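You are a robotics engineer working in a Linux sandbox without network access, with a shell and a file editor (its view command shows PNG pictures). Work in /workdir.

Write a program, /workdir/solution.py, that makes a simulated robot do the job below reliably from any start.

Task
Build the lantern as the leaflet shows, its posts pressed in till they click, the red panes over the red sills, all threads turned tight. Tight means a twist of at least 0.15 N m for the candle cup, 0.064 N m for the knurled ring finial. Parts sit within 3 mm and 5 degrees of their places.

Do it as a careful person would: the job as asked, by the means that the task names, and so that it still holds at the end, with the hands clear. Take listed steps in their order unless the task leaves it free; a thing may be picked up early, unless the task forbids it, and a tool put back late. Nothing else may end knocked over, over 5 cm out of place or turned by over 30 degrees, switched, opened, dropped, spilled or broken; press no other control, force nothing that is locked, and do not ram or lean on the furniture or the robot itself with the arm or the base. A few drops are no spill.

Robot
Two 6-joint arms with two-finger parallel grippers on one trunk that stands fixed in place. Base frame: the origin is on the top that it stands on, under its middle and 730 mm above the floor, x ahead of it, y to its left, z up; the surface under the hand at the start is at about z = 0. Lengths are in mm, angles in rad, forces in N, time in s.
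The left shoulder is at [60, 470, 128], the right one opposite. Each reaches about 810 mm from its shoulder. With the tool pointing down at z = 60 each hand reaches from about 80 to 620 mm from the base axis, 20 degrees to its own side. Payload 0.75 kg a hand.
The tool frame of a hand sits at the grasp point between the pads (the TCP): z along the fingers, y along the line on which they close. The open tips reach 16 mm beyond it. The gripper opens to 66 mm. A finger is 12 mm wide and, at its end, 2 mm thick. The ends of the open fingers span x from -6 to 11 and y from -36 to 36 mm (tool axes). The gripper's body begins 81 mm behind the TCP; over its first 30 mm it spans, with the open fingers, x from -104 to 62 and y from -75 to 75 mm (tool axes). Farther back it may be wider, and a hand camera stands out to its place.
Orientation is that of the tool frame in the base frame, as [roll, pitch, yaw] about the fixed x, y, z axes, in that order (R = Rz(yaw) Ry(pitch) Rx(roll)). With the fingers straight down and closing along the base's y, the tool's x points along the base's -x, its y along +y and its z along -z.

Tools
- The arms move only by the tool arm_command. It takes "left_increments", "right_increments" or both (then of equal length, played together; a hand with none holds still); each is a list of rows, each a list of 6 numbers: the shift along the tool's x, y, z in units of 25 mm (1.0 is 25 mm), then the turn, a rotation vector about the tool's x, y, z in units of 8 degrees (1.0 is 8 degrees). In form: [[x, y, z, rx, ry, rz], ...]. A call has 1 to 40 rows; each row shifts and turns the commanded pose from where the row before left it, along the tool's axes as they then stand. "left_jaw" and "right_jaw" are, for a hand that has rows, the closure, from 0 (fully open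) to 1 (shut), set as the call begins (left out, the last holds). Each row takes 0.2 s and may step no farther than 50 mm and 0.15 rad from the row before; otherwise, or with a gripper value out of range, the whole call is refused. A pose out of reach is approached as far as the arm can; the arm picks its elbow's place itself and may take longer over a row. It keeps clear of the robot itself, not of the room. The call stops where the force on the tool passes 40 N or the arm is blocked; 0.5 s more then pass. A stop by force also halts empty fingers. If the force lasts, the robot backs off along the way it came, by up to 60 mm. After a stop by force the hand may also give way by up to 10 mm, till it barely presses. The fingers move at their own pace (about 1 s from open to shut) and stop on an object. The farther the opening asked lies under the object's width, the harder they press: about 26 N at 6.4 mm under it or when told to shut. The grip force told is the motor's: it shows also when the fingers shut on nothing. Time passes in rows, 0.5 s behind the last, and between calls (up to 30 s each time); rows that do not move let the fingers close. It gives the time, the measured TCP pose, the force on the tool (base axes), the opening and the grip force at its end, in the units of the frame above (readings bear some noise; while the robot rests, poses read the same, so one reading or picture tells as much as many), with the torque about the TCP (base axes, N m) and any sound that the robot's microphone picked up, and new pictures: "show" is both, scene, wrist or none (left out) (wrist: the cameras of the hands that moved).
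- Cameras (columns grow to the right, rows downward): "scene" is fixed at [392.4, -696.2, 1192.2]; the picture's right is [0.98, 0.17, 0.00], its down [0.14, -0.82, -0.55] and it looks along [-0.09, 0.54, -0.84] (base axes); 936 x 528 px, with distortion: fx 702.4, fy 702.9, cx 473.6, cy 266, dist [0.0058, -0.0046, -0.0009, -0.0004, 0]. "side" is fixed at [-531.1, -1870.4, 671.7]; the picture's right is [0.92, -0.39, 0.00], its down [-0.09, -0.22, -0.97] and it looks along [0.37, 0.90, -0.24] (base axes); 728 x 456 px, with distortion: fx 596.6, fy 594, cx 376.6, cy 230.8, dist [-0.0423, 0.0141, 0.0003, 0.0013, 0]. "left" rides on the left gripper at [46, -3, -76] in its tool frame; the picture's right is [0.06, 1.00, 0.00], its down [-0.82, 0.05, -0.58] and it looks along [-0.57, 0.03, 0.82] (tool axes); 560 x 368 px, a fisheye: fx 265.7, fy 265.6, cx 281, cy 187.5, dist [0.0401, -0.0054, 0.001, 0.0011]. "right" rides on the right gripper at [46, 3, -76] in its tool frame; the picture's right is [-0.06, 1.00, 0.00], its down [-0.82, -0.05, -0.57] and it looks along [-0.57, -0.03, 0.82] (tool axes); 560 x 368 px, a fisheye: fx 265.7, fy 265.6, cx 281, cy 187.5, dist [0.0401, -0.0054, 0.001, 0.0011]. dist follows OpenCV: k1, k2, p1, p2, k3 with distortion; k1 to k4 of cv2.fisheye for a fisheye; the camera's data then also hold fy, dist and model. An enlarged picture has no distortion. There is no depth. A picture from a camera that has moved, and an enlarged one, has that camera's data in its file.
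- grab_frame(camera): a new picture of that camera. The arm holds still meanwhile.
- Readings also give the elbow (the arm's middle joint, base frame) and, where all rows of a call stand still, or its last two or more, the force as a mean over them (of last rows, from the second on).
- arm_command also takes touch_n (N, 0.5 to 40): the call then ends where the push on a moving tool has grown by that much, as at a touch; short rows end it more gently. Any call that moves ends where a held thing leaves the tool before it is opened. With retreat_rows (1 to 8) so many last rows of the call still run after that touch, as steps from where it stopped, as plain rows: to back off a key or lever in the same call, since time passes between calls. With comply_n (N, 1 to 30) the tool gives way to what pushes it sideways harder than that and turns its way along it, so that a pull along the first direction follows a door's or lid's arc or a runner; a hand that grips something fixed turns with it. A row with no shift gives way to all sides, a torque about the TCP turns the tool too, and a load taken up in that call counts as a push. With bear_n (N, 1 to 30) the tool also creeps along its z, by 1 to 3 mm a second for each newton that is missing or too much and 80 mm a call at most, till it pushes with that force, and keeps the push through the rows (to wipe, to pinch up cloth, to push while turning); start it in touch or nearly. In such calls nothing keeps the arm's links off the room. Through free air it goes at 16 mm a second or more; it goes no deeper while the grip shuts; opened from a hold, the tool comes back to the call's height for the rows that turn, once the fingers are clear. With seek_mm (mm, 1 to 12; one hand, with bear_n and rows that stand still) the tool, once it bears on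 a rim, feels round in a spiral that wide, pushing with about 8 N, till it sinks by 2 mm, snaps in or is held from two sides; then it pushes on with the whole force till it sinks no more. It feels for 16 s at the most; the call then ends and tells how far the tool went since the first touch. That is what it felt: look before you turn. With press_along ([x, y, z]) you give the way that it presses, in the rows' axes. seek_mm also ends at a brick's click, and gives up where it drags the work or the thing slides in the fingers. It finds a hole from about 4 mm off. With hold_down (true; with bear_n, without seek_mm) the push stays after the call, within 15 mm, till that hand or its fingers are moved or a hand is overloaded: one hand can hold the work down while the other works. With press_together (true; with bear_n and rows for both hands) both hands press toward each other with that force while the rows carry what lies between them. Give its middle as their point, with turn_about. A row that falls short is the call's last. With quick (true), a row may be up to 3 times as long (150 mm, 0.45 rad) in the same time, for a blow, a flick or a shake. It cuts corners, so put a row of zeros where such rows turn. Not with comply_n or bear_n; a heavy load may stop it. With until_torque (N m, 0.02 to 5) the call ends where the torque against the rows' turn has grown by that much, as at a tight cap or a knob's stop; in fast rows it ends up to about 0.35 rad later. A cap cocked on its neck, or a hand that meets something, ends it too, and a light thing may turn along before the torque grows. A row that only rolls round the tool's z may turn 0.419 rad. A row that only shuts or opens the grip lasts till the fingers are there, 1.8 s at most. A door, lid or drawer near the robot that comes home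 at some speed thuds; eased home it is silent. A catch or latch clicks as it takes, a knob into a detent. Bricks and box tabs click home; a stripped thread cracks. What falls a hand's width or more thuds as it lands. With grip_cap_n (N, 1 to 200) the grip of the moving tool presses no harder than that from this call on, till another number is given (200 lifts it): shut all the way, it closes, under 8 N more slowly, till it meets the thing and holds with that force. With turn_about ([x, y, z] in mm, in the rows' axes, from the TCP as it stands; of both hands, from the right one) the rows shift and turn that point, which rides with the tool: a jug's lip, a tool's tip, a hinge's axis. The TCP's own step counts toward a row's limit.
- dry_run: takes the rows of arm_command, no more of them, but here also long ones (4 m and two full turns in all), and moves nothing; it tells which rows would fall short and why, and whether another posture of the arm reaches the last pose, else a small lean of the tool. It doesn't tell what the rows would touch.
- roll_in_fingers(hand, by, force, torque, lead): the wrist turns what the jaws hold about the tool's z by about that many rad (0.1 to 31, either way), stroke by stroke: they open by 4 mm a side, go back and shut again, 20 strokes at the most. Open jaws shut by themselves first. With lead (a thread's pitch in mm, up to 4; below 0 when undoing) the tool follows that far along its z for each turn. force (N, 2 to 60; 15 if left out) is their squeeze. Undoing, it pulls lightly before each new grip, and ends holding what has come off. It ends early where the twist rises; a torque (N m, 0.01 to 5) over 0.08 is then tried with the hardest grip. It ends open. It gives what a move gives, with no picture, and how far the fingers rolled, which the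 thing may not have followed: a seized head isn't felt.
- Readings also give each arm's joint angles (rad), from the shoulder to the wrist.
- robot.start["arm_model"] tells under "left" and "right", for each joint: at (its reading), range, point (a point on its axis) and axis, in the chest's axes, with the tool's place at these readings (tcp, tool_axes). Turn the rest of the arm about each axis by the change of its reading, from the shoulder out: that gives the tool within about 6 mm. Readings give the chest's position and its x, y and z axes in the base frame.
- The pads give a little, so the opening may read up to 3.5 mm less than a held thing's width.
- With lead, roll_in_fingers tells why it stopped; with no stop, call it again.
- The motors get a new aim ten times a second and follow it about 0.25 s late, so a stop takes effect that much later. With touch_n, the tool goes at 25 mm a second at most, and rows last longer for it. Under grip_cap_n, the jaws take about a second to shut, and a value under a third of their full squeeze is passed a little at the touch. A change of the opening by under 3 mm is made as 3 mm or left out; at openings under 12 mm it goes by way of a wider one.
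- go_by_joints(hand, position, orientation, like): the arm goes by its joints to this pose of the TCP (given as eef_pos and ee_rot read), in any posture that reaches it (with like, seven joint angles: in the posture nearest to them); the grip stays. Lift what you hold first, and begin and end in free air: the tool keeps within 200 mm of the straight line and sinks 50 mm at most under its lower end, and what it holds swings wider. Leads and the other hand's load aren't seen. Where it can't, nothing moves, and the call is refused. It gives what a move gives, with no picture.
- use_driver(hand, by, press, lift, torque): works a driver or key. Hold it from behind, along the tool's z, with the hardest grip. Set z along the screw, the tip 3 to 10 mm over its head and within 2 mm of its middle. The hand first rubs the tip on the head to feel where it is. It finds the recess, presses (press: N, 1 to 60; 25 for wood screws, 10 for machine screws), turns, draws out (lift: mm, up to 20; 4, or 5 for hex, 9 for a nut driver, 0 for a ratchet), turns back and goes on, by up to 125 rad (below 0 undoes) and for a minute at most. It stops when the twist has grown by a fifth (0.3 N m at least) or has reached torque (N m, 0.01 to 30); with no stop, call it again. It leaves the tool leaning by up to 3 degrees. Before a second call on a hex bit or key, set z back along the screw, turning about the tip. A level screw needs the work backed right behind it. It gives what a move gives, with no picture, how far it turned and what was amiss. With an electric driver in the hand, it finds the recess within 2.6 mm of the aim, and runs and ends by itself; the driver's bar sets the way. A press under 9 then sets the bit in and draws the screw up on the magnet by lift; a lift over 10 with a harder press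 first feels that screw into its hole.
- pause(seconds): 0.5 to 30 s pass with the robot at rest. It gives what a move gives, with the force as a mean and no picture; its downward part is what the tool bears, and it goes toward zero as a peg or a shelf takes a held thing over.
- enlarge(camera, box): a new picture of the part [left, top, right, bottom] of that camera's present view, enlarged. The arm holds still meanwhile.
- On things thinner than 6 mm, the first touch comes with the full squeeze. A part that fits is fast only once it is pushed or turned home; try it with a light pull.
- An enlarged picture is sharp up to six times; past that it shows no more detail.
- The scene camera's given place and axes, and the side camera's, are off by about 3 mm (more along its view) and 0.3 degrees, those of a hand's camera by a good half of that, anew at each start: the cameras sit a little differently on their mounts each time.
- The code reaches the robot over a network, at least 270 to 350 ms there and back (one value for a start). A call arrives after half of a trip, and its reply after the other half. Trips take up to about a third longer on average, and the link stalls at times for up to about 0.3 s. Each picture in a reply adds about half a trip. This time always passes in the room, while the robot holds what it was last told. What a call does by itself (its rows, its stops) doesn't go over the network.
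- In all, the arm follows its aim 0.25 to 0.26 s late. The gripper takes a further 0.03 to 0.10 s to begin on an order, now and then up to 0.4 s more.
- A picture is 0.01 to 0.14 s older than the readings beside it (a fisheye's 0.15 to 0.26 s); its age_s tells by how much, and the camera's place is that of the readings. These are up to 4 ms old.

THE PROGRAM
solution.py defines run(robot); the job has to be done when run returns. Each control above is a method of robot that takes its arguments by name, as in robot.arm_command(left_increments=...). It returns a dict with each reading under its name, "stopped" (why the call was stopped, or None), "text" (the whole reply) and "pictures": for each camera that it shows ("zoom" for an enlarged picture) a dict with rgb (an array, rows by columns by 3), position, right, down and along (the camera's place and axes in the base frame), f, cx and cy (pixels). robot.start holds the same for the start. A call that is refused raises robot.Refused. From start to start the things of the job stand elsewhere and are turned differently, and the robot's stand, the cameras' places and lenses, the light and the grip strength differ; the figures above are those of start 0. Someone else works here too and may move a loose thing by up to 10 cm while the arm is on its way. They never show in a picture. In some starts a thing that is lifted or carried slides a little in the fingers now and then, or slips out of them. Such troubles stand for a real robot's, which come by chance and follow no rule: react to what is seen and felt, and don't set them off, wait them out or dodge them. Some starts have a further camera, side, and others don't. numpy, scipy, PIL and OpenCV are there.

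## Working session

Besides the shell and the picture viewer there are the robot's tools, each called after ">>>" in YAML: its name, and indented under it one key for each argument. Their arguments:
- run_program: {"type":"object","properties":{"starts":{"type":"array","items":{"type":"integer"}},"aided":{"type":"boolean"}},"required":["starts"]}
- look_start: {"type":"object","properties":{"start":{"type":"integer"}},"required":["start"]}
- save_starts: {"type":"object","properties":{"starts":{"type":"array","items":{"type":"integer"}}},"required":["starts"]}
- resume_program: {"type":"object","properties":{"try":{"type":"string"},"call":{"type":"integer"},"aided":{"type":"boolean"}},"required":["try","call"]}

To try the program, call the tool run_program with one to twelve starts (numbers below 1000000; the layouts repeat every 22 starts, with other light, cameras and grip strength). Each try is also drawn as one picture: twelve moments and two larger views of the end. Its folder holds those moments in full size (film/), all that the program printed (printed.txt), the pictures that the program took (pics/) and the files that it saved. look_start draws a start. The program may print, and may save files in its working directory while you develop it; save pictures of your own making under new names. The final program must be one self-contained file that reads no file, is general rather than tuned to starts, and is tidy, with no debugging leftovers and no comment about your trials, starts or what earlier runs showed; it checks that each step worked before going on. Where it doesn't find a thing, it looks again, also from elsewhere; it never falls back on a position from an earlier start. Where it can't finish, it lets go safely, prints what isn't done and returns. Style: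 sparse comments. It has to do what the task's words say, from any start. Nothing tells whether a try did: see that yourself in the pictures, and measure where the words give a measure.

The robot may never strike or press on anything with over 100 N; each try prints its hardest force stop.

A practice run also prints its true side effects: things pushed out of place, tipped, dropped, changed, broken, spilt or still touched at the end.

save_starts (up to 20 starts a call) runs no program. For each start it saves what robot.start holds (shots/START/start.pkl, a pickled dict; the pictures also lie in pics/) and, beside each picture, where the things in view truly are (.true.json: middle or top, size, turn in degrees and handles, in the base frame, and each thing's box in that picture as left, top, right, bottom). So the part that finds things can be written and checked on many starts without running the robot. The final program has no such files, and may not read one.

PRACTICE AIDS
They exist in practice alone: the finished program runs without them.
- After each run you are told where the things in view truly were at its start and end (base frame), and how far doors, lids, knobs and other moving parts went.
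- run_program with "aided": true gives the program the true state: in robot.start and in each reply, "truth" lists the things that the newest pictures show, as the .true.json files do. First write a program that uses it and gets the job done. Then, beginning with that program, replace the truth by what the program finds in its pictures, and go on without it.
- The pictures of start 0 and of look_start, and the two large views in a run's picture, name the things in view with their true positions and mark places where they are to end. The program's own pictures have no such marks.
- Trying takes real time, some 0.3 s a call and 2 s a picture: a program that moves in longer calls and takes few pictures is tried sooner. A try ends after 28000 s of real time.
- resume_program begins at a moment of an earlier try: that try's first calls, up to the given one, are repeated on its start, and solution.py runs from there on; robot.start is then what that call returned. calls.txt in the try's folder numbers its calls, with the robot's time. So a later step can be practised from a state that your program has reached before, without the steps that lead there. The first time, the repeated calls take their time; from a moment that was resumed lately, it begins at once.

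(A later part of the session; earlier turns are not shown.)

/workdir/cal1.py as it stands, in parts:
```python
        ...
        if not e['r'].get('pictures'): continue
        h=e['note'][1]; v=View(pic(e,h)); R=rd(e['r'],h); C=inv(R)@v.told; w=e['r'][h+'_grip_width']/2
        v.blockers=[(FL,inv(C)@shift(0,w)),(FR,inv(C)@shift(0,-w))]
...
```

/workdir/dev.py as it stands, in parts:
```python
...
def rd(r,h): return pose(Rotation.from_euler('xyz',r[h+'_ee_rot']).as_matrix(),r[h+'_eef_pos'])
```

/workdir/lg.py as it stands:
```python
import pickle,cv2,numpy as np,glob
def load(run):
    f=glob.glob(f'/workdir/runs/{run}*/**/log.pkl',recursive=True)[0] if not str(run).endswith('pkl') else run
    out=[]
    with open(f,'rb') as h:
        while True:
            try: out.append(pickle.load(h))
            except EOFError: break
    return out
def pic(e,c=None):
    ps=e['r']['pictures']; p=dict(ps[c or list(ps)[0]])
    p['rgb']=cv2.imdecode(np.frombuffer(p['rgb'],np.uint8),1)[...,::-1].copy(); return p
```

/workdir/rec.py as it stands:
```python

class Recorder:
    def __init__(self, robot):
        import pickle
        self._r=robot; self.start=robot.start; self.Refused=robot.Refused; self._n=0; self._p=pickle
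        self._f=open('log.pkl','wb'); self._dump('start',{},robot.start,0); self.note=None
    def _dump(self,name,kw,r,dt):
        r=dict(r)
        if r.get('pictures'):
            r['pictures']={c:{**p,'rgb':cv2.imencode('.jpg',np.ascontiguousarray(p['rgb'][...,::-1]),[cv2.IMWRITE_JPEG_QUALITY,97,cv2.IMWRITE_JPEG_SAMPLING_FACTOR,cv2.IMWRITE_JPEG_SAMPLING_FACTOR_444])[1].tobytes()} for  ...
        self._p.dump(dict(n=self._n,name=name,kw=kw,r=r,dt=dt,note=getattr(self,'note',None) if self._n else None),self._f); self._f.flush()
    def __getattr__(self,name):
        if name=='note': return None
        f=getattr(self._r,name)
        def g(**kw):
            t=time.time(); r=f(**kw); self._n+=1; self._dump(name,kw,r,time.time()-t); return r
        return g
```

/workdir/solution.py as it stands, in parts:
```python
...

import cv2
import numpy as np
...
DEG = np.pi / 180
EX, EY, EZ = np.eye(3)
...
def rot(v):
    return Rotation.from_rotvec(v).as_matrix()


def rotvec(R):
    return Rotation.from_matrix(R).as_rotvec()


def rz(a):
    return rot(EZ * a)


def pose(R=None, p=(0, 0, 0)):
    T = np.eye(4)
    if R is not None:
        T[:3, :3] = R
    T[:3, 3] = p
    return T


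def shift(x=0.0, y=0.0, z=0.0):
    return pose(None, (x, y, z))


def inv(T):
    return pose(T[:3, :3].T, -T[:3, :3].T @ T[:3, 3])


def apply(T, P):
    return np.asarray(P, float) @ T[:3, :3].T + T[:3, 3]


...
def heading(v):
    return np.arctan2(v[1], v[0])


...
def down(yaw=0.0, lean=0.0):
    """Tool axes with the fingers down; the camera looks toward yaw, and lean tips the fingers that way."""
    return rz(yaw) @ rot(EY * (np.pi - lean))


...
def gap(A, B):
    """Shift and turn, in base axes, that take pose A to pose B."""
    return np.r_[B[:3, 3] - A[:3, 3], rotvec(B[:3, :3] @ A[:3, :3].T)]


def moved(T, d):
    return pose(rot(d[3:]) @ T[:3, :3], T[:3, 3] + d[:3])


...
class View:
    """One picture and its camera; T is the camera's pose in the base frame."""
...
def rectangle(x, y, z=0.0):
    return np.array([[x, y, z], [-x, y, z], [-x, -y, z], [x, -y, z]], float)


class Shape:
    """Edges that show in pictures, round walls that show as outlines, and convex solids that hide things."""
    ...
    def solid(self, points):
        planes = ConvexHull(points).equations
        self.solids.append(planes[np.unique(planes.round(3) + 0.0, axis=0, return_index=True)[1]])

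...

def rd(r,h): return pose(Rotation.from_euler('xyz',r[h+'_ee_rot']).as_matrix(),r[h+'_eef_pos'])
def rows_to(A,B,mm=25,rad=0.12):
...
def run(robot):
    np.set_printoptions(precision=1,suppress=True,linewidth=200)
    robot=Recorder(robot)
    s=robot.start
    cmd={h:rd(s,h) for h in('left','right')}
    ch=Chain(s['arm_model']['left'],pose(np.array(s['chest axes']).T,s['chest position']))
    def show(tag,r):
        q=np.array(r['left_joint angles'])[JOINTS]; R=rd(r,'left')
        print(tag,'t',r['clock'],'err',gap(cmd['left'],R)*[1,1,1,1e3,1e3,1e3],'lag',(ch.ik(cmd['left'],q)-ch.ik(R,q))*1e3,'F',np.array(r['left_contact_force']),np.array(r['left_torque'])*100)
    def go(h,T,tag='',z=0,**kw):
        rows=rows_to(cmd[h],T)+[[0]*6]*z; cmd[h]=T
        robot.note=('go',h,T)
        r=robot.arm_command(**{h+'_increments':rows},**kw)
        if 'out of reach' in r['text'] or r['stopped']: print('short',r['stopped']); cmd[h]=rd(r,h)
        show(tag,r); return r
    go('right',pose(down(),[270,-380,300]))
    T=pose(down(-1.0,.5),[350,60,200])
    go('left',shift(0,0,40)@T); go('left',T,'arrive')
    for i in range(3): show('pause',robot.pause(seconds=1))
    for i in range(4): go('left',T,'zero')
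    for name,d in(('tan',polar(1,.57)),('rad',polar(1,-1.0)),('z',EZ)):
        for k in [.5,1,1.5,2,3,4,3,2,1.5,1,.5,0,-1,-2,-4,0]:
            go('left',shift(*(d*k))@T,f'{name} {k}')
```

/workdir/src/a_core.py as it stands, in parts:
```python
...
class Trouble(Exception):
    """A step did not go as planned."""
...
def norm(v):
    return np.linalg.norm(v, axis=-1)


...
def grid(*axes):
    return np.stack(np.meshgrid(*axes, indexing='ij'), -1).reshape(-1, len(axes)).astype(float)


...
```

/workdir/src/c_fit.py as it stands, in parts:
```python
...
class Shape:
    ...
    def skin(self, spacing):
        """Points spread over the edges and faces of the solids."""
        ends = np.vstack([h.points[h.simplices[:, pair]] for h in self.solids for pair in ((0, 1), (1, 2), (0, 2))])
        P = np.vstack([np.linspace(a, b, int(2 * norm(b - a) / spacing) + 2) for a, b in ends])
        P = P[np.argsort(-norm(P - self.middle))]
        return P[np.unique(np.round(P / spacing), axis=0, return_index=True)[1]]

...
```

```bash
cd /workdir && cat > src/e_arm.py <<'E'


# ---------------------------------------------------------------- the arms

JAW, FINGER_TIP, PAD = 66.0, 16.0, np.array([2.5, 0, 11.0])
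JOINT_LOW = np.array([-2.6, -0.9, 0.3, -2.3, 0.25, -2.9])
JOINT_HIGH = np.array([2.6, 1.33, 2.65, 2.3, 2.1, 2.9])
JOINT_PLAY = np.array([7, 28, 20, 7, 12, 11]) * 1e-3
JOINT_GIVE = 1 / np.array([100, 265, 227, 20, 37, 10]) * 1e-3


def finger_shape(side):
    s = Shape()
    cuts = [[(x, side * (0.075 * (FINGER_TIP - z) + y), z) for x in xs for y in (0, thick)] for z, xs, thick in (
        (FINGER_TIP, (-3.5, 8.5), 2), (-30, (-17, 18), 17), (-40, (-20, 21), 20), (-45, (-22, 26), 20),
        (-53, (-24, 27.5), 20), (-62, (-22, 22), 20), (-82, (-18, 20), 20))]
    s.solid(np.vstack(cuts[:3]))
    s.solid(np.vstack(cuts[2:]))
    return s.done()


def blocks_shape(*blocks):
    s = Shape()
    for block in blocks:
        s.solid(grid(*block) if len(block) == 3 else block)
    return s.done()


FINGERS = finger_shape(1), finger_shape(-1)
PALM = blocks_shape(((-27, 27), (-78, 78), (-110, -79)), ((27, 63), (-12, 12), (-96, -66)),
                    ((-105, -27), (-32, 32), (-136, -81)), ((-36, 30), (-36, 36), (-232, -110)))
FOREARM = blocks_shape(((-30, 30), (-42, 42), (-25, 300)))
UPPER_ARM = blocks_shape(np.vstack([rectangle(28, 38, 60), grid((-84, 30), (-40, 40), (265, 330))]))
ARM_SHAPES = [UPPER_ARM, FOREARM, PALM, *FINGERS]
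ARM_SKINS = [s.skin(spacing) for s, spacing in zip(ARM_SHAPES, (45, 40, 18, 8, 8))]


class Chain:
    """Kinematics of one arm: waist, shoulder, elbow and a wrist of three joints."""

    def __init__(self, model, chest):
        self.shoulder, elbow, wrist = apply(chest, np.array(model['point'])[[1, 3, 5]])
        self.upper, self.fore = norm(elbow - self.shoulder), norm(wrist - elbow)
        self.hand = norm(apply(chest, model['tcp']) - wrist)

    def frames(self, q):
        waist = rz(q[..., 0])
        upper = pose(waist @ ry(q[..., 1]), self.shoulder)
        fore = upper @ pose(ry(q[..., 2]), EZ * self.upper)
        wrist = pose(rz(q[..., 3]) @ ry(q[..., 4]) @ rz(q[..., 5]), EZ * self.fore)
        return upper, fore, fore @ wrist @ shift(EZ * self.hand)

    def fk(self, q):
        return self.frames(q)[2]

    def ik(self, T):
        d = T[..., :3, 3] - self.hand * T[..., :3, 2] - self.shoulder
        a, b, c = self.upper, self.fore, norm(d)
        bend = np.arccos(np.clip((c * c - a * a - b * b) / (2 * a * b), -1, 1))
        lift = np.arccos(d[..., 2] / c) - np.arctan2(b * np.sin(bend), a + b * np.cos(bend))
        W = (rz(heading(d)) @ ry(lift + bend)).swapaxes(-1, -2) @ T[..., :3, :3]
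        return np.stack([heading(d), lift, bend, heading(W[..., 2]), np.arccos(np.clip(W[..., 2, 2], -1, 1)),
                         np.arctan2(W[..., 2, 1], -W[..., 2, 0])], -1)

    def jacobian(self, q):
        return gap(self.fk(q), self.fk(q + 1e-5 * np.eye(6))).T / 1e-5


def within_limits(q, slack=0.0):
    return ((q > JOINT_LOW - slack) & (q < JOINT_HIGH + slack)).all(-1)


class Arm:
    """One arm. It learns where it truly is from its camera, and how far its joints trail their aims."""

    ERRORS = np.array([0.03, 0.015, 0.015, 0.05, 0.02, 0.06, 7, 7, 1.5, 2, 2, 2, 0.004, 0.004, 0.004])

    def __init__(self, robot, name):
        self.robot, self.name, start = robot, name, robot.start
        self.chain = Chain(start['arm_model'][name], pose(np.array(start['chest axes']).T, start['chest position']))
        self.read(start)
        self.aim, self.play = self.q.copy(), np.outer([-0.5, 0.5], JOINT_PLAY)
        self.lens = View(start['pictures'][name])
        self.mount = inv(self.chain.fk(self.q)) @ self.lens.T
        self.errors, self.doubt, self.sightings = np.zeros(15), np.diag(self.ERRORS ** 2), []
        self.bias, self.held, self.hold = np.eye(4), None, None

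    def read(self, reply):
        self.reply = reply
        T = pose(Rotation.from_euler('xyz', reply[self.name + '_ee_rot']).as_matrix(), reply[self.name + '_eef_pos'])
        self.q, self.opening = self.chain.ik(T), reply[self.name + '_grip_width']

    def frames(self, q=None):
        q = self.q if q is None else q
        return [self.bias @ shift(self.errors[6:9]) @ T for T in self.chain.frames(q + self.errors[:6])]

    def tool(self, q=None):
        return self.frames(q)[2]

    def solve(self, T):
        return self.chain.ik(inv(self.bias @ shift(self.errors[6:9])) @ T) - self.errors[:6]

    def parts(self, q=None, opening=None):
        upper, fore, tool = self.frames(q)
        half = EY * (self.opening if opening is None else opening) / 2
        return list(zip(ARM_SHAPES, (upper, fore, tool, tool @ shift(half), tool @ shift(-half))))

    def camera_on_tool(self):
        return pose(rot(self.errors[12:]), self.errors[9:12]) @ self.mount

    def camera_tool(self, q, errors):
        """The tool's pose as it would follow from its camera's, for a set of errors."""
        T = shift(errors[..., 6:9]) @ self.chain.fk(q + errors[..., :6])
        return T @ pose(rot(errors[..., 12:]), errors[..., 9:12])

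    def slopes(self, q):
        T = self.camera_tool(q, self.errors)
        nudged = self.camera_tool(q[..., None, :], self.errors + 1e-5 * np.eye(15))
        return T, gap(T[..., None, :, :], nudged).swapaxes(-1, -2) / 1e-5

    def spread(self):
        """How far the camera may be from where it is thought to be."""
        J = self.slopes(self.q)[1]
        return np.sqrt(np.diag(J @ self.doubt @ J.T) + np.repeat([1.2, 0.005], 3) ** 2)

    def learn(self, camera, info):
        """Takes in a measured pose of the camera."""
        cov = np.linalg.inv(info + np.diag(np.repeat([50, 0.3], 3) ** -2.0)) + np.diag(np.repeat([0.5, 0.002], 3) ** 2)
        alike = [s for s in self.sightings if np.abs(s[0] - self.q).max() < 0.08]
        self.sightings = [s for s in self.sightings if all(s is not a for a in alike[1:])]
        self.sightings.append((self.q, camera @ inv(self.mount), np.linalg.inv(cov)))
        q, seen, W = (np.array(v) for v in zip(*self.sightings))
        for _ in range(4):
            T, J = self.slopes(q)
            e = gap(T, seen)
            trust = 1 / (1 + np.einsum('ni,nij,nj->n', e, W, e) / 30)
            JW = J.swapaxes(1, 2) @ W * trust[:, None, None]
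            self.doubt = np.linalg.inv((JW @ J).sum(0) + np.diag(self.ERRORS ** -2))
            self.errors = self.errors + self.doubt @ ((JW @ e[..., None]).sum(0)[:, 0] - self.errors / self.ERRORS ** 2)
        self.bias = camera @ inv(self.camera_tool(self.q, self.errors) @ self.mount)

    def steps(self, path, pace):
        """A path of joint angles, from here on, cut into even steps of about pace millimetres."""
        path = np.vstack([self.q, path])
        fine = np.vstack([path[:1]] + [np.linspace(a, b, 9)[1:] for a, b in zip(path[:-1], path[1:])])
        T = self.chain.fk(fine)
        d = gap(T[:-1], T[1:])
        size = np.max([norm(d[:, :3]), 300 * norm(d[:, 3:]), 200 * np.abs(np.diff(fine, axis=0)).max(1)], 0)
        along = np.r_[0, np.cumsum(size + 1e-9)]
        at = np.linspace(0, along[-1], int(along[-1] / pace) + 2)
        return np.stack([np.interp(at, along, v) for v in fine.T], 1)

    def send(self, aims, jaw=None, **options):
        """Gives the arm a row of aims; tells whether it went through them all."""
        aims = list(aims)
        if jaw is not None:
            options[self.name + '_jaw'] = float(np.clip(1 - jaw / JAW, 0, 1))
        while aims:
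            turn = self.chain.fk(np.array([self.aim, aims[0]]))
            d = gap(*turn)
            count = int(max(norm(d[:3]) / 45, norm(d[3:]) / 0.14)) + 1
            aims[:1] = np.linspace(self.aim, aims[0], count + 1)[1:]
            T = self.chain.fk(np.array([self.aim] + aims[:40]))
            D = inv(T[:-1]) @ T[1:]
            rows = np.c_[D[:, :3, 3] / 25, rotvec(D[:, :3, :3]) / (8 * DEG)]
            fits = (norm(rows[:, :3]) < 1.9) & (norm(rows[:, 3:]) * 8 * DEG < 0.145)
            count = len(rows) if fits.all() else int(np.argmin(fits))
            self.read(self.robot.arm_command(**{self.name + '_increments': rows[:count].tolist()}, **options))
            self.aim, aims = aims[count - 1], aims[count:]
            if self.reply['stopped'] or 'out of reach' in self.reply['text']:
                self.aim = self.q.copy()
                return False
        return True

    def follow(self, path, pace=26, push=None, rest=0, **options):
        """Moves along a path of joint angles, each aim led by its joint's play; push is a force to end with."""
        Q, before = self.steps(path, pace), self.q
        lags = [np.clip(self.aim - self.q, *self.play)]
        for step in np.diff(Q, axis=0):
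            lags.append(np.clip(lags[-1] + 20 * step, *self.play))
        lags[0] = lags[1]
        aims = Q + lags
        if push is not None:
            load = JOINT_GIVE * (push @ self.chain.jacobian(Q[-1])[:3])
            aims = np.vstack([aims, aims[-1] + np.linspace(0, 1, int(norm(push) / 4) + 2)[1:, None] * load])
        done = self.send(np.vstack([aims] + [aims[-1]] * rest), **options)
        if done and push is None:
            self.learn_play(np.isclose(lags[-1], self.play), Q[-1] - self.q, self.q - before)
        return done

    def learn_play(self, led, short, gone):
        way = led[1] * 1.0 - led[0]
        stuck = (np.abs(gone) < 0.001) & (way * short > 0)
        change = np.clip(np.where(stuck, 1.5 * short + 0.001 * way, 0.8 * short), -0.02, 0.02)
        self.play = self.play + change * np.where(np.abs(gone) > 0.06, np.abs(way), led)
        lag = self.aim - self.q
        self.play = np.array([np.minimum(self.play[0], lag), np.maximum(self.play[1], lag)])
        width = np.clip(self.play[1] - self.play[0], 0.5 * JOINT_PLAY, 2 * JOINT_PLAY)
        upper = self.play[1] - lag < lag - self.play[0]
        self.play = np.where(upper, [self.play[1] - width, self.play[1]], [self.play[0], self.play[0] + width])

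    def line(self, T):
        """Joint angles along the straight way to pose T."""
        here = self.tool()
        d = gap(here, T)
        count = int(max(norm(d[:3]) / 10, norm(d[3:]) / 0.05)) + 1
        Q = self.solve(moved(here, np.linspace(0, 1, count + 1)[1:, None] * d))
        if not within_limits(Q, 0.12).all() or np.abs(np.diff(np.vstack([self.q, Q]), axis=0)).max() > 0.6:
            raise Trouble('the %s arm cannot reach there' % self.name)
        return Q

    def slide(self, T, pace=12, **options):
        return self.follow(self.line(T), pace, **options)

    def settle(self, T, point=PAD, within=(0.7, 1.0, 0.5 * DEG), tries=5):
        """Creeps up on pose T till a point of the tool is close enough: across, in height, in angle."""
        for attempt in range(tries + 1):
            here = self.tool()
            e = apply(T, point) - apply(here, point)
            if norm(e[:2]) < within[0] and abs(e[2]) < within[1] and norm(gap(here, T)[3:]) < within[2]:
                return True
            if attempt == tries or not self.slide(T):
                return False

    def grip(self, opening, force=200):
        self.send([self.aim] * 3, jaw=opening, grip_cap_n=force)
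E
cat > exp5.py <<'E'

def run(robot):
    np.set_printoptions(precision=1,suppress=True,linewidth=200)
    robot=Recorder(robot)
    rng=np.random.default_rng(0)
    for name,sg in(('left',1),('right',-1)):
        a=Arm(robot,name)
        def show(tag,T):
            print(name,tag,'err',gap(T,a.tool())*[1,1,1,1e3,1e3,1e3],'play',(a.play*1e3).round().astype(int).tolist())
        for k in range(5):
            p=np.array([rng.uniform(300,400),sg*rng.uniform(-60,150),rng.uniform(200,230)])
            T=pose(down(heading(p-a.chain.shoulder),.6),p)
            a.follow([a.solve(shift(EZ*30)@T)]); a.slide(T); show('arrive',T)
            for j in range(3): a.slide(T); show(' settle',T)
            for d in ([1,0,0],[0,-1,0],[-2,1,0]):
                T=shift(d)@T
                for j in range(2): a.slide(T); show(f' step{d}',T)
            T=shift(EZ*-10)@T; a.slide(T,pace=4); show(' down',T)
            T=shift(EZ*10)@T; a.slide(T,pace=4); show(' up',T)
        a.follow([a.solve(pose(down(),[330,sg*300,260]))])
    a=Arm.__new__(Arm)
E
cat src/*.py rec.py exp5.py | sed 's/^import cv2$/import cv2, time/' > solution.py; python3 -c "
import time;t=time.time();exec(open('/workdir/solution.py').read());print(time.time()-t,[len(s) for s in ARM_SKINS])"
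```

```text
0.2882211208343506 [62, 70, 220, 129, 129]
```

>>> run_program:
  starts: [19]

```text
start 19: the program ran to its end; ended at 190 s after 132 calls; force stops 0; side effects: none; picture: runs/009_start19/film.png
truly, at the start (base frame, mm): red glass pane middle [257.0, -136.0, 60.0], turned -94.0 degrees; brass flower panel middle [251.0, -226.0, 60.0], turned -94.0 degrees; red glass pane middle [332.0, -141.0, 60.0], turned -94.0 degrees; brass flower panel middle [326.0, -231.0, 60.0], turned -94.0 degrees; red glass pane middle [406.0, -146.0, 60.0], turned -94.0 degrees; brass flower panel middle [400.0, -236.0, 60.0], turned -94.0 degrees; pillar candle middle [202.0, -376.0, 23.0], turned 117.0 degrees; crown ring middle [451.0, 230.0, 15.0], turned -94.0 degrees; lantern dome middle [494.0, 431.0, 57.0], turned -104.0 degrees; fluted post middle [257.0, 230.0, 73.0], turned -94.0 degrees; fluted post middle [261.0, 290.0, 73.0], turned -94.0 degrees; fluted post middle [265.0, 350.0, 73.0], turned -94.0 degrees; fluted post middle [322.0, 226.0, 73.0], turned -94.0 degrees; fluted post middle [326.0, 285.0, 73.0], turned -94.0 degrees; fluted post middle [330.0, 345.0, 73.0], turned -94.0 degrees; candle cup middle [327.0, 465.0, 25.0], turned -124.0 degrees
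truly, at the end (base frame, mm): red glass pane middle [257.0, -136.0, 60.0], turned -94.0 degrees; brass flower panel middle [251.0, -226.0, 60.0], turned -94.0 degrees; red glass pane middle [332.0, -141.0, 60.0], turned -94.0 degrees; brass flower panel middle [326.0, -231.0, 60.0], turned -94.0 degrees; red glass pane middle [406.0, -146.0, 60.0], turned -94.0 degrees; brass flower panel middle [400.0, -236.0, 60.0], turned -94.0 degrees; pillar candle middle [202.0, -376.0, 23.0], turned 117.0 degrees; crown ring middle [451.0, 230.0, 15.0], turned -94.0 degrees; lantern dome middle [494.0, 431.0, 57.0], turned -104.0 degrees; fluted post middle [257.0, 230.0, 73.0], turned -94.0 degrees; fluted post middle [261.0, 290.0, 73.0], turned -94.0 degrees; fluted post middle [265.0, 350.0, 73.0], turned -94.0 degrees; fluted post middle [322.0, 226.0, 73.0], turned -94.0 degrees; fluted post middle [326.0, 285.0, 73.0], turned -94.0 degrees; fluted post middle [330.0, 345.0, 73.0], turned -94.0 degrees; candle cup middle [327.0, 465.0, 25.0], turned -124.0 degrees
  settle err [ 0.3  0.4 -2.6 -2.5  5.3  0. ] play [[-5, -22, -17, -2, -3, -6], [3, 17, 4, 2, 8, 5]]
right  settle err [-0.6  0.9 -1.7 -1.1  0.2 -1.3] play [[-5, -24, -17, -2, 0, -6], [1, 17, 2, 2, 8, 1]]
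right  settle err [-0.2 -0.   2.7 -2.5 -1.9 -1. ] play [[-6, -24, -10, -2, -2, -10], [1, 17, 2, 7, 4, 1]]
right  step[1, 0, 0] err [-0.   0.5  0.5 -2.5 -1.9 -1. ] play [[-9, -24, -10, -2, -6, -14], [1, 16, 6, 12, 4, 1]]
right  step[1, 0, 0] err [-0.  -0.1 -2.1 -0.8  4.1  0. ] play [[-8, -24, -10, -2, -4, -13], [1, 16, 3, 9, 4, 1]]
right  step[0, -1, 0] err [ 1.4 -0.9 -1.2 -5.9 -1.6 -0.2] play [[-6, -26, -10, 1, -4, -13], [1, 16, 6, 9, 2, 1]]
right  step[0, -1, 0] err [-0.9  0.3 -1.   1.5  7.6 -1.2] play [[-6, -27, -10, 1, -5, -13], [1, 16, 5, 5, 2, 0]]
right  step[-2, 1, 0] err [-0.2 -0.1  1.5  4.2  2.7 -0.8] play [[-6, -25, -10, -4, -8, -13], [3, 16, 7, 5, 2, 1]]
right  step[-2, 1, 0] err [-0.4  0.5 -1.8 -0.3 -0.4 -0.3] play [[-6, -25, -10, -2, -3, -13], [1, 15, 3, 5, 3, -1]]
right  down err [ 0.5  0.1  0.4 -2.6 -3.8  1.8] play [[-6, -25, -10, -2, -5, -12], [1, 15, 6, 9, 3, -1]]
right  up err [ 0.6 -0.2 -0.1  3.1  4.5 -5.3] play [[-5, -26, -10, -2, -5, -12], [1, 15, 6, 6, 3, -4]]
right arrive err [ 0.   0.2 -1.2 -0.7  6.8  5.4] play [[-3, -22, -9, -5, -9, -9], [1, 16, 7, -2, 0, 9]]
right  settle err [ 1.3 -0.  -0.9  0.9  1.  -3.8] play [[-3, -27, -9, -5, -7, -9], [3, 16, 9, -2, 0, 7]]
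right  settle err [-0.3 -0.9  1.5 -1.6 -8.   7.4] play [[-3, -23, -9, -4, -7, -2], [3, 16, 5, 0, 5, 7]]
right  settle err [-0.8 -0.4 -1.9 -2.9  4.3 -1.8] play [[-3, -23, -16, -4, -7, -2], [2, 15, 5, 0, 5, 4]]
right  step[1, 0, 0] err [-0.6  0.2  0.2 -2.6  1.6 -2. ] play [[-7, -23, -14, -4, -7, -11], [2, 15, 5, 4, 1, 4]]
right  step[1, 0, 0] err [ 1.2 -0.8  0.1 -1.6 -0.3 -0.6] play [[-5, -23, -14, -4, -9, -9], [2, 15, 10, 3, 1, 4]]
right  step[0, -1, 0] err [-0.6  0.4 -0.9  5.4  4.6 -3.8] play [[-5, -22, -14, -4, -6, -9], [3, 15, 6, -1, 1, 1]]
right  step[0, -1, 0] err [-0.2  0.5 -0.1 -2.1 -5.4  3.6] play [[-5, -22, -16, -3, -6, -8], [1, 15, 6, 1, 4, 1]]
right  step[-2, 1, 0] err [ 0.6 -0.7 -0.4 -1.9 -2.2  3.3] play [[-5, -22, -16, -3, -6, -8], [5, 15, 6, 0, 6, 8]]
right  step[-2, 1, 0] err [-0.9  1.1  2.9 -0.3 -0.4  2. ] play [[-5, -22, -8, -2, -6, -8], [2, 15, 6, 1, 0, 7]]
right  down err [ 0.2 -0.3 -0.  -1.9 -2.2  4.3] play [[-4, -22, -8, -3, -5, -3], [2, 15, 6, 1, 1, 7]]
right  up err [-0.1 -0.1 -1.4 -1.1  0.3  2. ] play [[-4, -23, -12, -6, -5, -3], [4, 15, 6, 1, 4, 10]]
```

```bash
cd /workdir && export OMP_NUM_THREADS=1 OPENBLAS_NUM_THREADS=1 && cat > cal4.py <<'E'
from dev import *
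np.set_printoptions(precision=1,suppress=True,linewidth=200)
L=load(sys.argv[1]); s=L[0]['r']; h=sys.argv[2]
ch=Chain(s['arm_model'][h],pose(np.array(s['chest axes']).T,s['chest position']))
A=rd(s,h); qp=cp=ch.ik(A)
for e in L[1:]:
    if e['name']!='arm_command' or h+'_increments' not in e['kw']: continue
    for r in np.array(e['kw'][h+'_increments']): A=A@pose(rot(r[3:]*8*DEG),r[:3]*25)
    q=ch.ik(rd(e['r'],h)); c=ch.ik(A)
    f=lambda v:' '.join('%5.1f'%x if abs(x)<99 else '%5d'%x for x in v*1e3)
    if int(sys.argv[3])<=e['n']<int(sys.argv[4]): print('%3d'%e['n'],'dc',f(c-cp),'|dq',f(q-qp),'|lag',f(c-q))
    qp,cp=q,c
E
python3 cal4.py 009_start19 left 14 54
```

```text
 14 dc  30.0  -447   408 -12.5  53.9  16.8 |dq  21.7  -456   395  -9.8  44.8  12.7 |lag   6.6 -19.9   3.9  -7.7  10.7   6.8
 15 dc   5.5  55.6  88.0  -2.7  -108   4.1 |dq   7.8  20.0  89.2  -4.2 -98.3   9.1 |lag   4.3  15.6   2.7  -6.2   0.0   1.9
 16 dc  -9.0 -39.8 -19.7   6.2  22.5  -9.6 |dq  -2.0  -5.1  -6.1  -0.5  22.2  -3.8 |lag  -2.7 -19.1 -11.0   0.5   0.4  -4.0
 17 dc  -0.4  37.9  18.0   4.0 -17.3  -1.2 |dq  -1.9   5.2   0.7   6.1 -11.9  -3.1 |lag  -1.2  13.5   6.4  -1.6  -5.0  -2.0
 18 dc   7.5 -35.7   5.9  -9.0  -3.7   7.1 |dq   2.4  -2.4   6.7  -4.3  -6.3   3.2 |lag   3.9 -19.8   5.6  -6.2  -2.4   1.9
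 19 dc   1.9  34.5 -22.7  -1.8   9.9   2.5 |dq   5.4  -0.2  -0.8 -10.8  -0.0   8.4 |lag   0.3  14.9 -16.4   2.8   7.5  -4.1
 20 dc  -6.5   1.8  -7.9   9.1   5.1  -6.2 |dq  -2.3   2.0 -10.2   5.1   6.1  -4.6 |lag  -3.8  14.7 -14.2   6.7   6.4  -5.8
 21 dc  -3.1   2.5  23.1   5.3 -12.6  -4.0 |dq  -4.9   3.9   3.4  14.8  -4.3  -8.2 |lag  -2.1  13.3   5.6  -2.8  -1.8  -1.6
 22 dc   4.9 -30.0 -15.3  -9.5  10.1   8.8 |dq  -0.8  -1.1   0.9  -0.6   7.2  -1.9 |lag   3.7 -15.5 -10.7 -11.8   1.1   9.1
 23 dc  -6.9 -10.8  21.5 -11.8 -11.3   1.5 |dq  -3.4  -8.4   5.1 -12.4  -6.7   5.5 |lag   0.1 -18.0   5.7 -11.1  -3.6   5.1
 24 dc   8.3  33.4   0.0  14.0   3.4 -11.6 |dq   7.7   0.8   3.7  -1.2   0.6   0.5 |lag   0.8  14.7   2.1   4.0  -0.8  -7.0
 25 dc  -7.6   7.6  25.4   7.3 -36.6  -7.9 |dq  -5.8   7.2  21.8  13.7 -33.9 -13.3 |lag  -1.1  15.0   5.7  -2.3  -3.4  -1.6
 26 dc   4.0 -39.5 -46.4 -14.1  39.5  16.3 |dq   2.9  -8.4 -27.8 -14.1  32.2  17.0 |lag   0.0 -16.1 -12.9  -2.3   3.9  -2.4
 27 dc  82.0   190  -242   7.0  89.0  -5.8 |dq  78.2   158  -237   7.0  87.7  -9.4 |lag   3.8  15.4 -17.8  -2.3   5.2   1.2
 28 dc   3.3   9.8   104  -4.5  -104   5.5 |dq   5.6  12.8  79.4  -4.2 -94.2   7.4 |lag   1.5  12.4   6.9  -2.6  -5.2  -0.7
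 29 dc  -5.4 -31.8   4.7   5.8  -2.8  -7.7 |dq  -0.4  -0.9   6.4  -3.6  -3.5   0.4 |lag  -3.4 -18.5   5.2   6.8  -4.4  -8.8
 30 dc  -3.8  -4.1 -20.9   6.5   8.1  -5.8 |dq  -3.9   0.1  -4.2  11.6   6.2  -7.0 |lag  -3.4 -22.7 -11.4   1.7  -2.4  -7.7
 31 dc   7.3  -4.2  19.5 -10.0 -10.3  11.3 |dq   1.1  -6.4   3.5  -5.5 -11.1   2.2 |lag   2.8 -20.5   4.6  -2.8  -1.6   1.4
 32 dc   3.0  39.8 -20.0  -1.3   6.5   4.4 |dq   4.0   2.8  -0.3  -3.1  -0.6   5.4 |lag   1.9  16.4 -15.2  -1.0   5.5   0.4
 33 dc  -6.6   3.4  -5.9   5.6  11.2  -9.9 |dq  -3.7   7.1  -8.9   5.9  11.8  -7.0 |lag  -1.1  12.8 -12.1  -1.2   4.9  -2.4
 34 dc   4.2 -23.3  19.4  -2.7 -16.6   8.1 |dq   1.4   0.6  -1.0  -3.9  -2.6   5.4 |lag   1.8 -11.1   8.3  -0.1  -9.1   0.2
 35 dc  -3.7 -12.0   3.5   4.5  -1.8  -6.8 |dq  -2.0  -3.8  11.3   7.4 -11.5  -4.2 |lag   0.0 -19.4   0.5  -2.9   0.7  -2.4
 36 dc  -1.2  -5.0   2.0  -4.2  13.4  -1.4 |dq  -0.6  -2.3   1.3  -5.5  14.0  -0.8 |lag  -0.6 -22.0   1.1  -1.6   0.1  -2.9
 37 dc  -1.4  -2.2 -15.3   4.6 -10.7  -0.5 |dq  -0.4  -4.9  -0.2   1.5 -11.8   0.3 |lag  -1.6 -19.3 -14.0   1.5   1.2  -3.7
 38 dc   3.0  40.9  41.7  -2.7 -32.5  -0.7 |dq  -0.2   7.2  23.6   5.3 -26.8  -8.9 |lag   1.7  14.4   4.1  -6.4  -4.4   4.5
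 39 dc   1.9 -38.7 -43.8  -5.4  38.7   8.5 |dq   0.3  -4.3 -23.3  -3.4  25.5   2.8 |lag   3.2 -20.0 -16.5  -8.5   8.8  10.3
 40 dc  78.7  56.0 -74.7  -3.7  59.0   8.6 |dq  76.8  23.1 -80.1  -9.3  66.0  13.3 |lag   5.1  12.9 -11.0  -2.8   1.8   5.6
 41 dc   0.9  13.0   107  10.0  -116 -11.3 |dq   5.9  16.8  82.7   1.1   -99  -2.1 |lag   0.0   9.1  14.2   6.0 -14.7  -3.6
 42 dc  -6.0 -33.2   5.8   4.5  -4.7  -2.6 |dq  -0.1   0.6  14.4   1.6 -17.9  -2.8 |lag  -5.9 -24.7   5.6   8.9  -1.5  -3.4
 43 dc  -8.5  -8.0 -21.7   2.9  14.2   4.1 |dq -10.3  -9.9  -0.6  11.7   4.5   0.3 |lag  -4.0 -22.7 -15.5   0.1   8.2   0.4
 44 dc  12.0  37.9 -13.0 -12.9   8.8  -3.2 |dq   8.2   0.6 -11.9 -17.8   9.3   3.1 |lag  -0.2  14.5 -16.5   5.1   7.7  -5.9
 45 dc  -5.8  10.1  23.4   7.5   0.2  -0.5 |dq  -3.4  13.2   1.3  12.3   3.5  -6.6 |lag  -2.6  11.5   5.5   0.2   4.3   0.3
 46 dc   5.5 -41.6  -4.9  -4.9 -14.3  12.4 |dq   1.6 -10.2   2.7  -6.6 -11.5  14.3 |lag   1.2 -19.9  -2.1   2.0   1.5  -1.6
 47 dc  -5.3  38.9 -21.2   6.4  13.1 -10.7 |dq  -2.4   7.2 -14.1   7.7  16.9 -13.2 |lag  -1.7  11.9  -9.2   0.7  -2.2   0.9
 48 dc   4.7 -19.8  24.6  -4.5  -8.2   7.5 |dq   0.1  -0.6   6.7  -0.0  -1.1   0.1 |lag   2.9  -7.3   8.7  -3.7  -9.3   8.3
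 49 dc  -5.6 -20.5  10.1  -6.0  -9.0  -8.4 |dq  -1.1  -2.2   6.0  -5.3  -6.8  -1.3 |lag  -1.6 -25.5  12.8  -4.4 -11.5   1.2
 50 dc   6.6  -4.8   4.0  11.1  -2.2  10.2 |dq   3.1  -7.0   7.8   6.6  -5.8   1.9 |lag   1.9 -23.4   8.9   0.1  -7.8   9.4
 51 dc  -6.3  44.4  22.3  -9.0 -29.2  -9.6 |dq  -1.1   7.9  26.8  -4.0 -36.7  -0.6 |lag  -3.2  13.1   4.4  -4.9  -0.4   0.4
 52 dc  -1.6 -42.7 -45.9  -0.0  44.7  -1.9 |dq  -1.9  -8.0 -25.6  -8.6  33.5  -1.2 |lag  -2.8 -21.6 -15.8   3.7  10.9  -0.3
 53 dc  -189   527  -915   7.0   427  13.3 |dq  -120   468  -877  45.0   438  45.7 |lag -72.1  36.9 -53.6 -34.4  -0.4 -32.7
```

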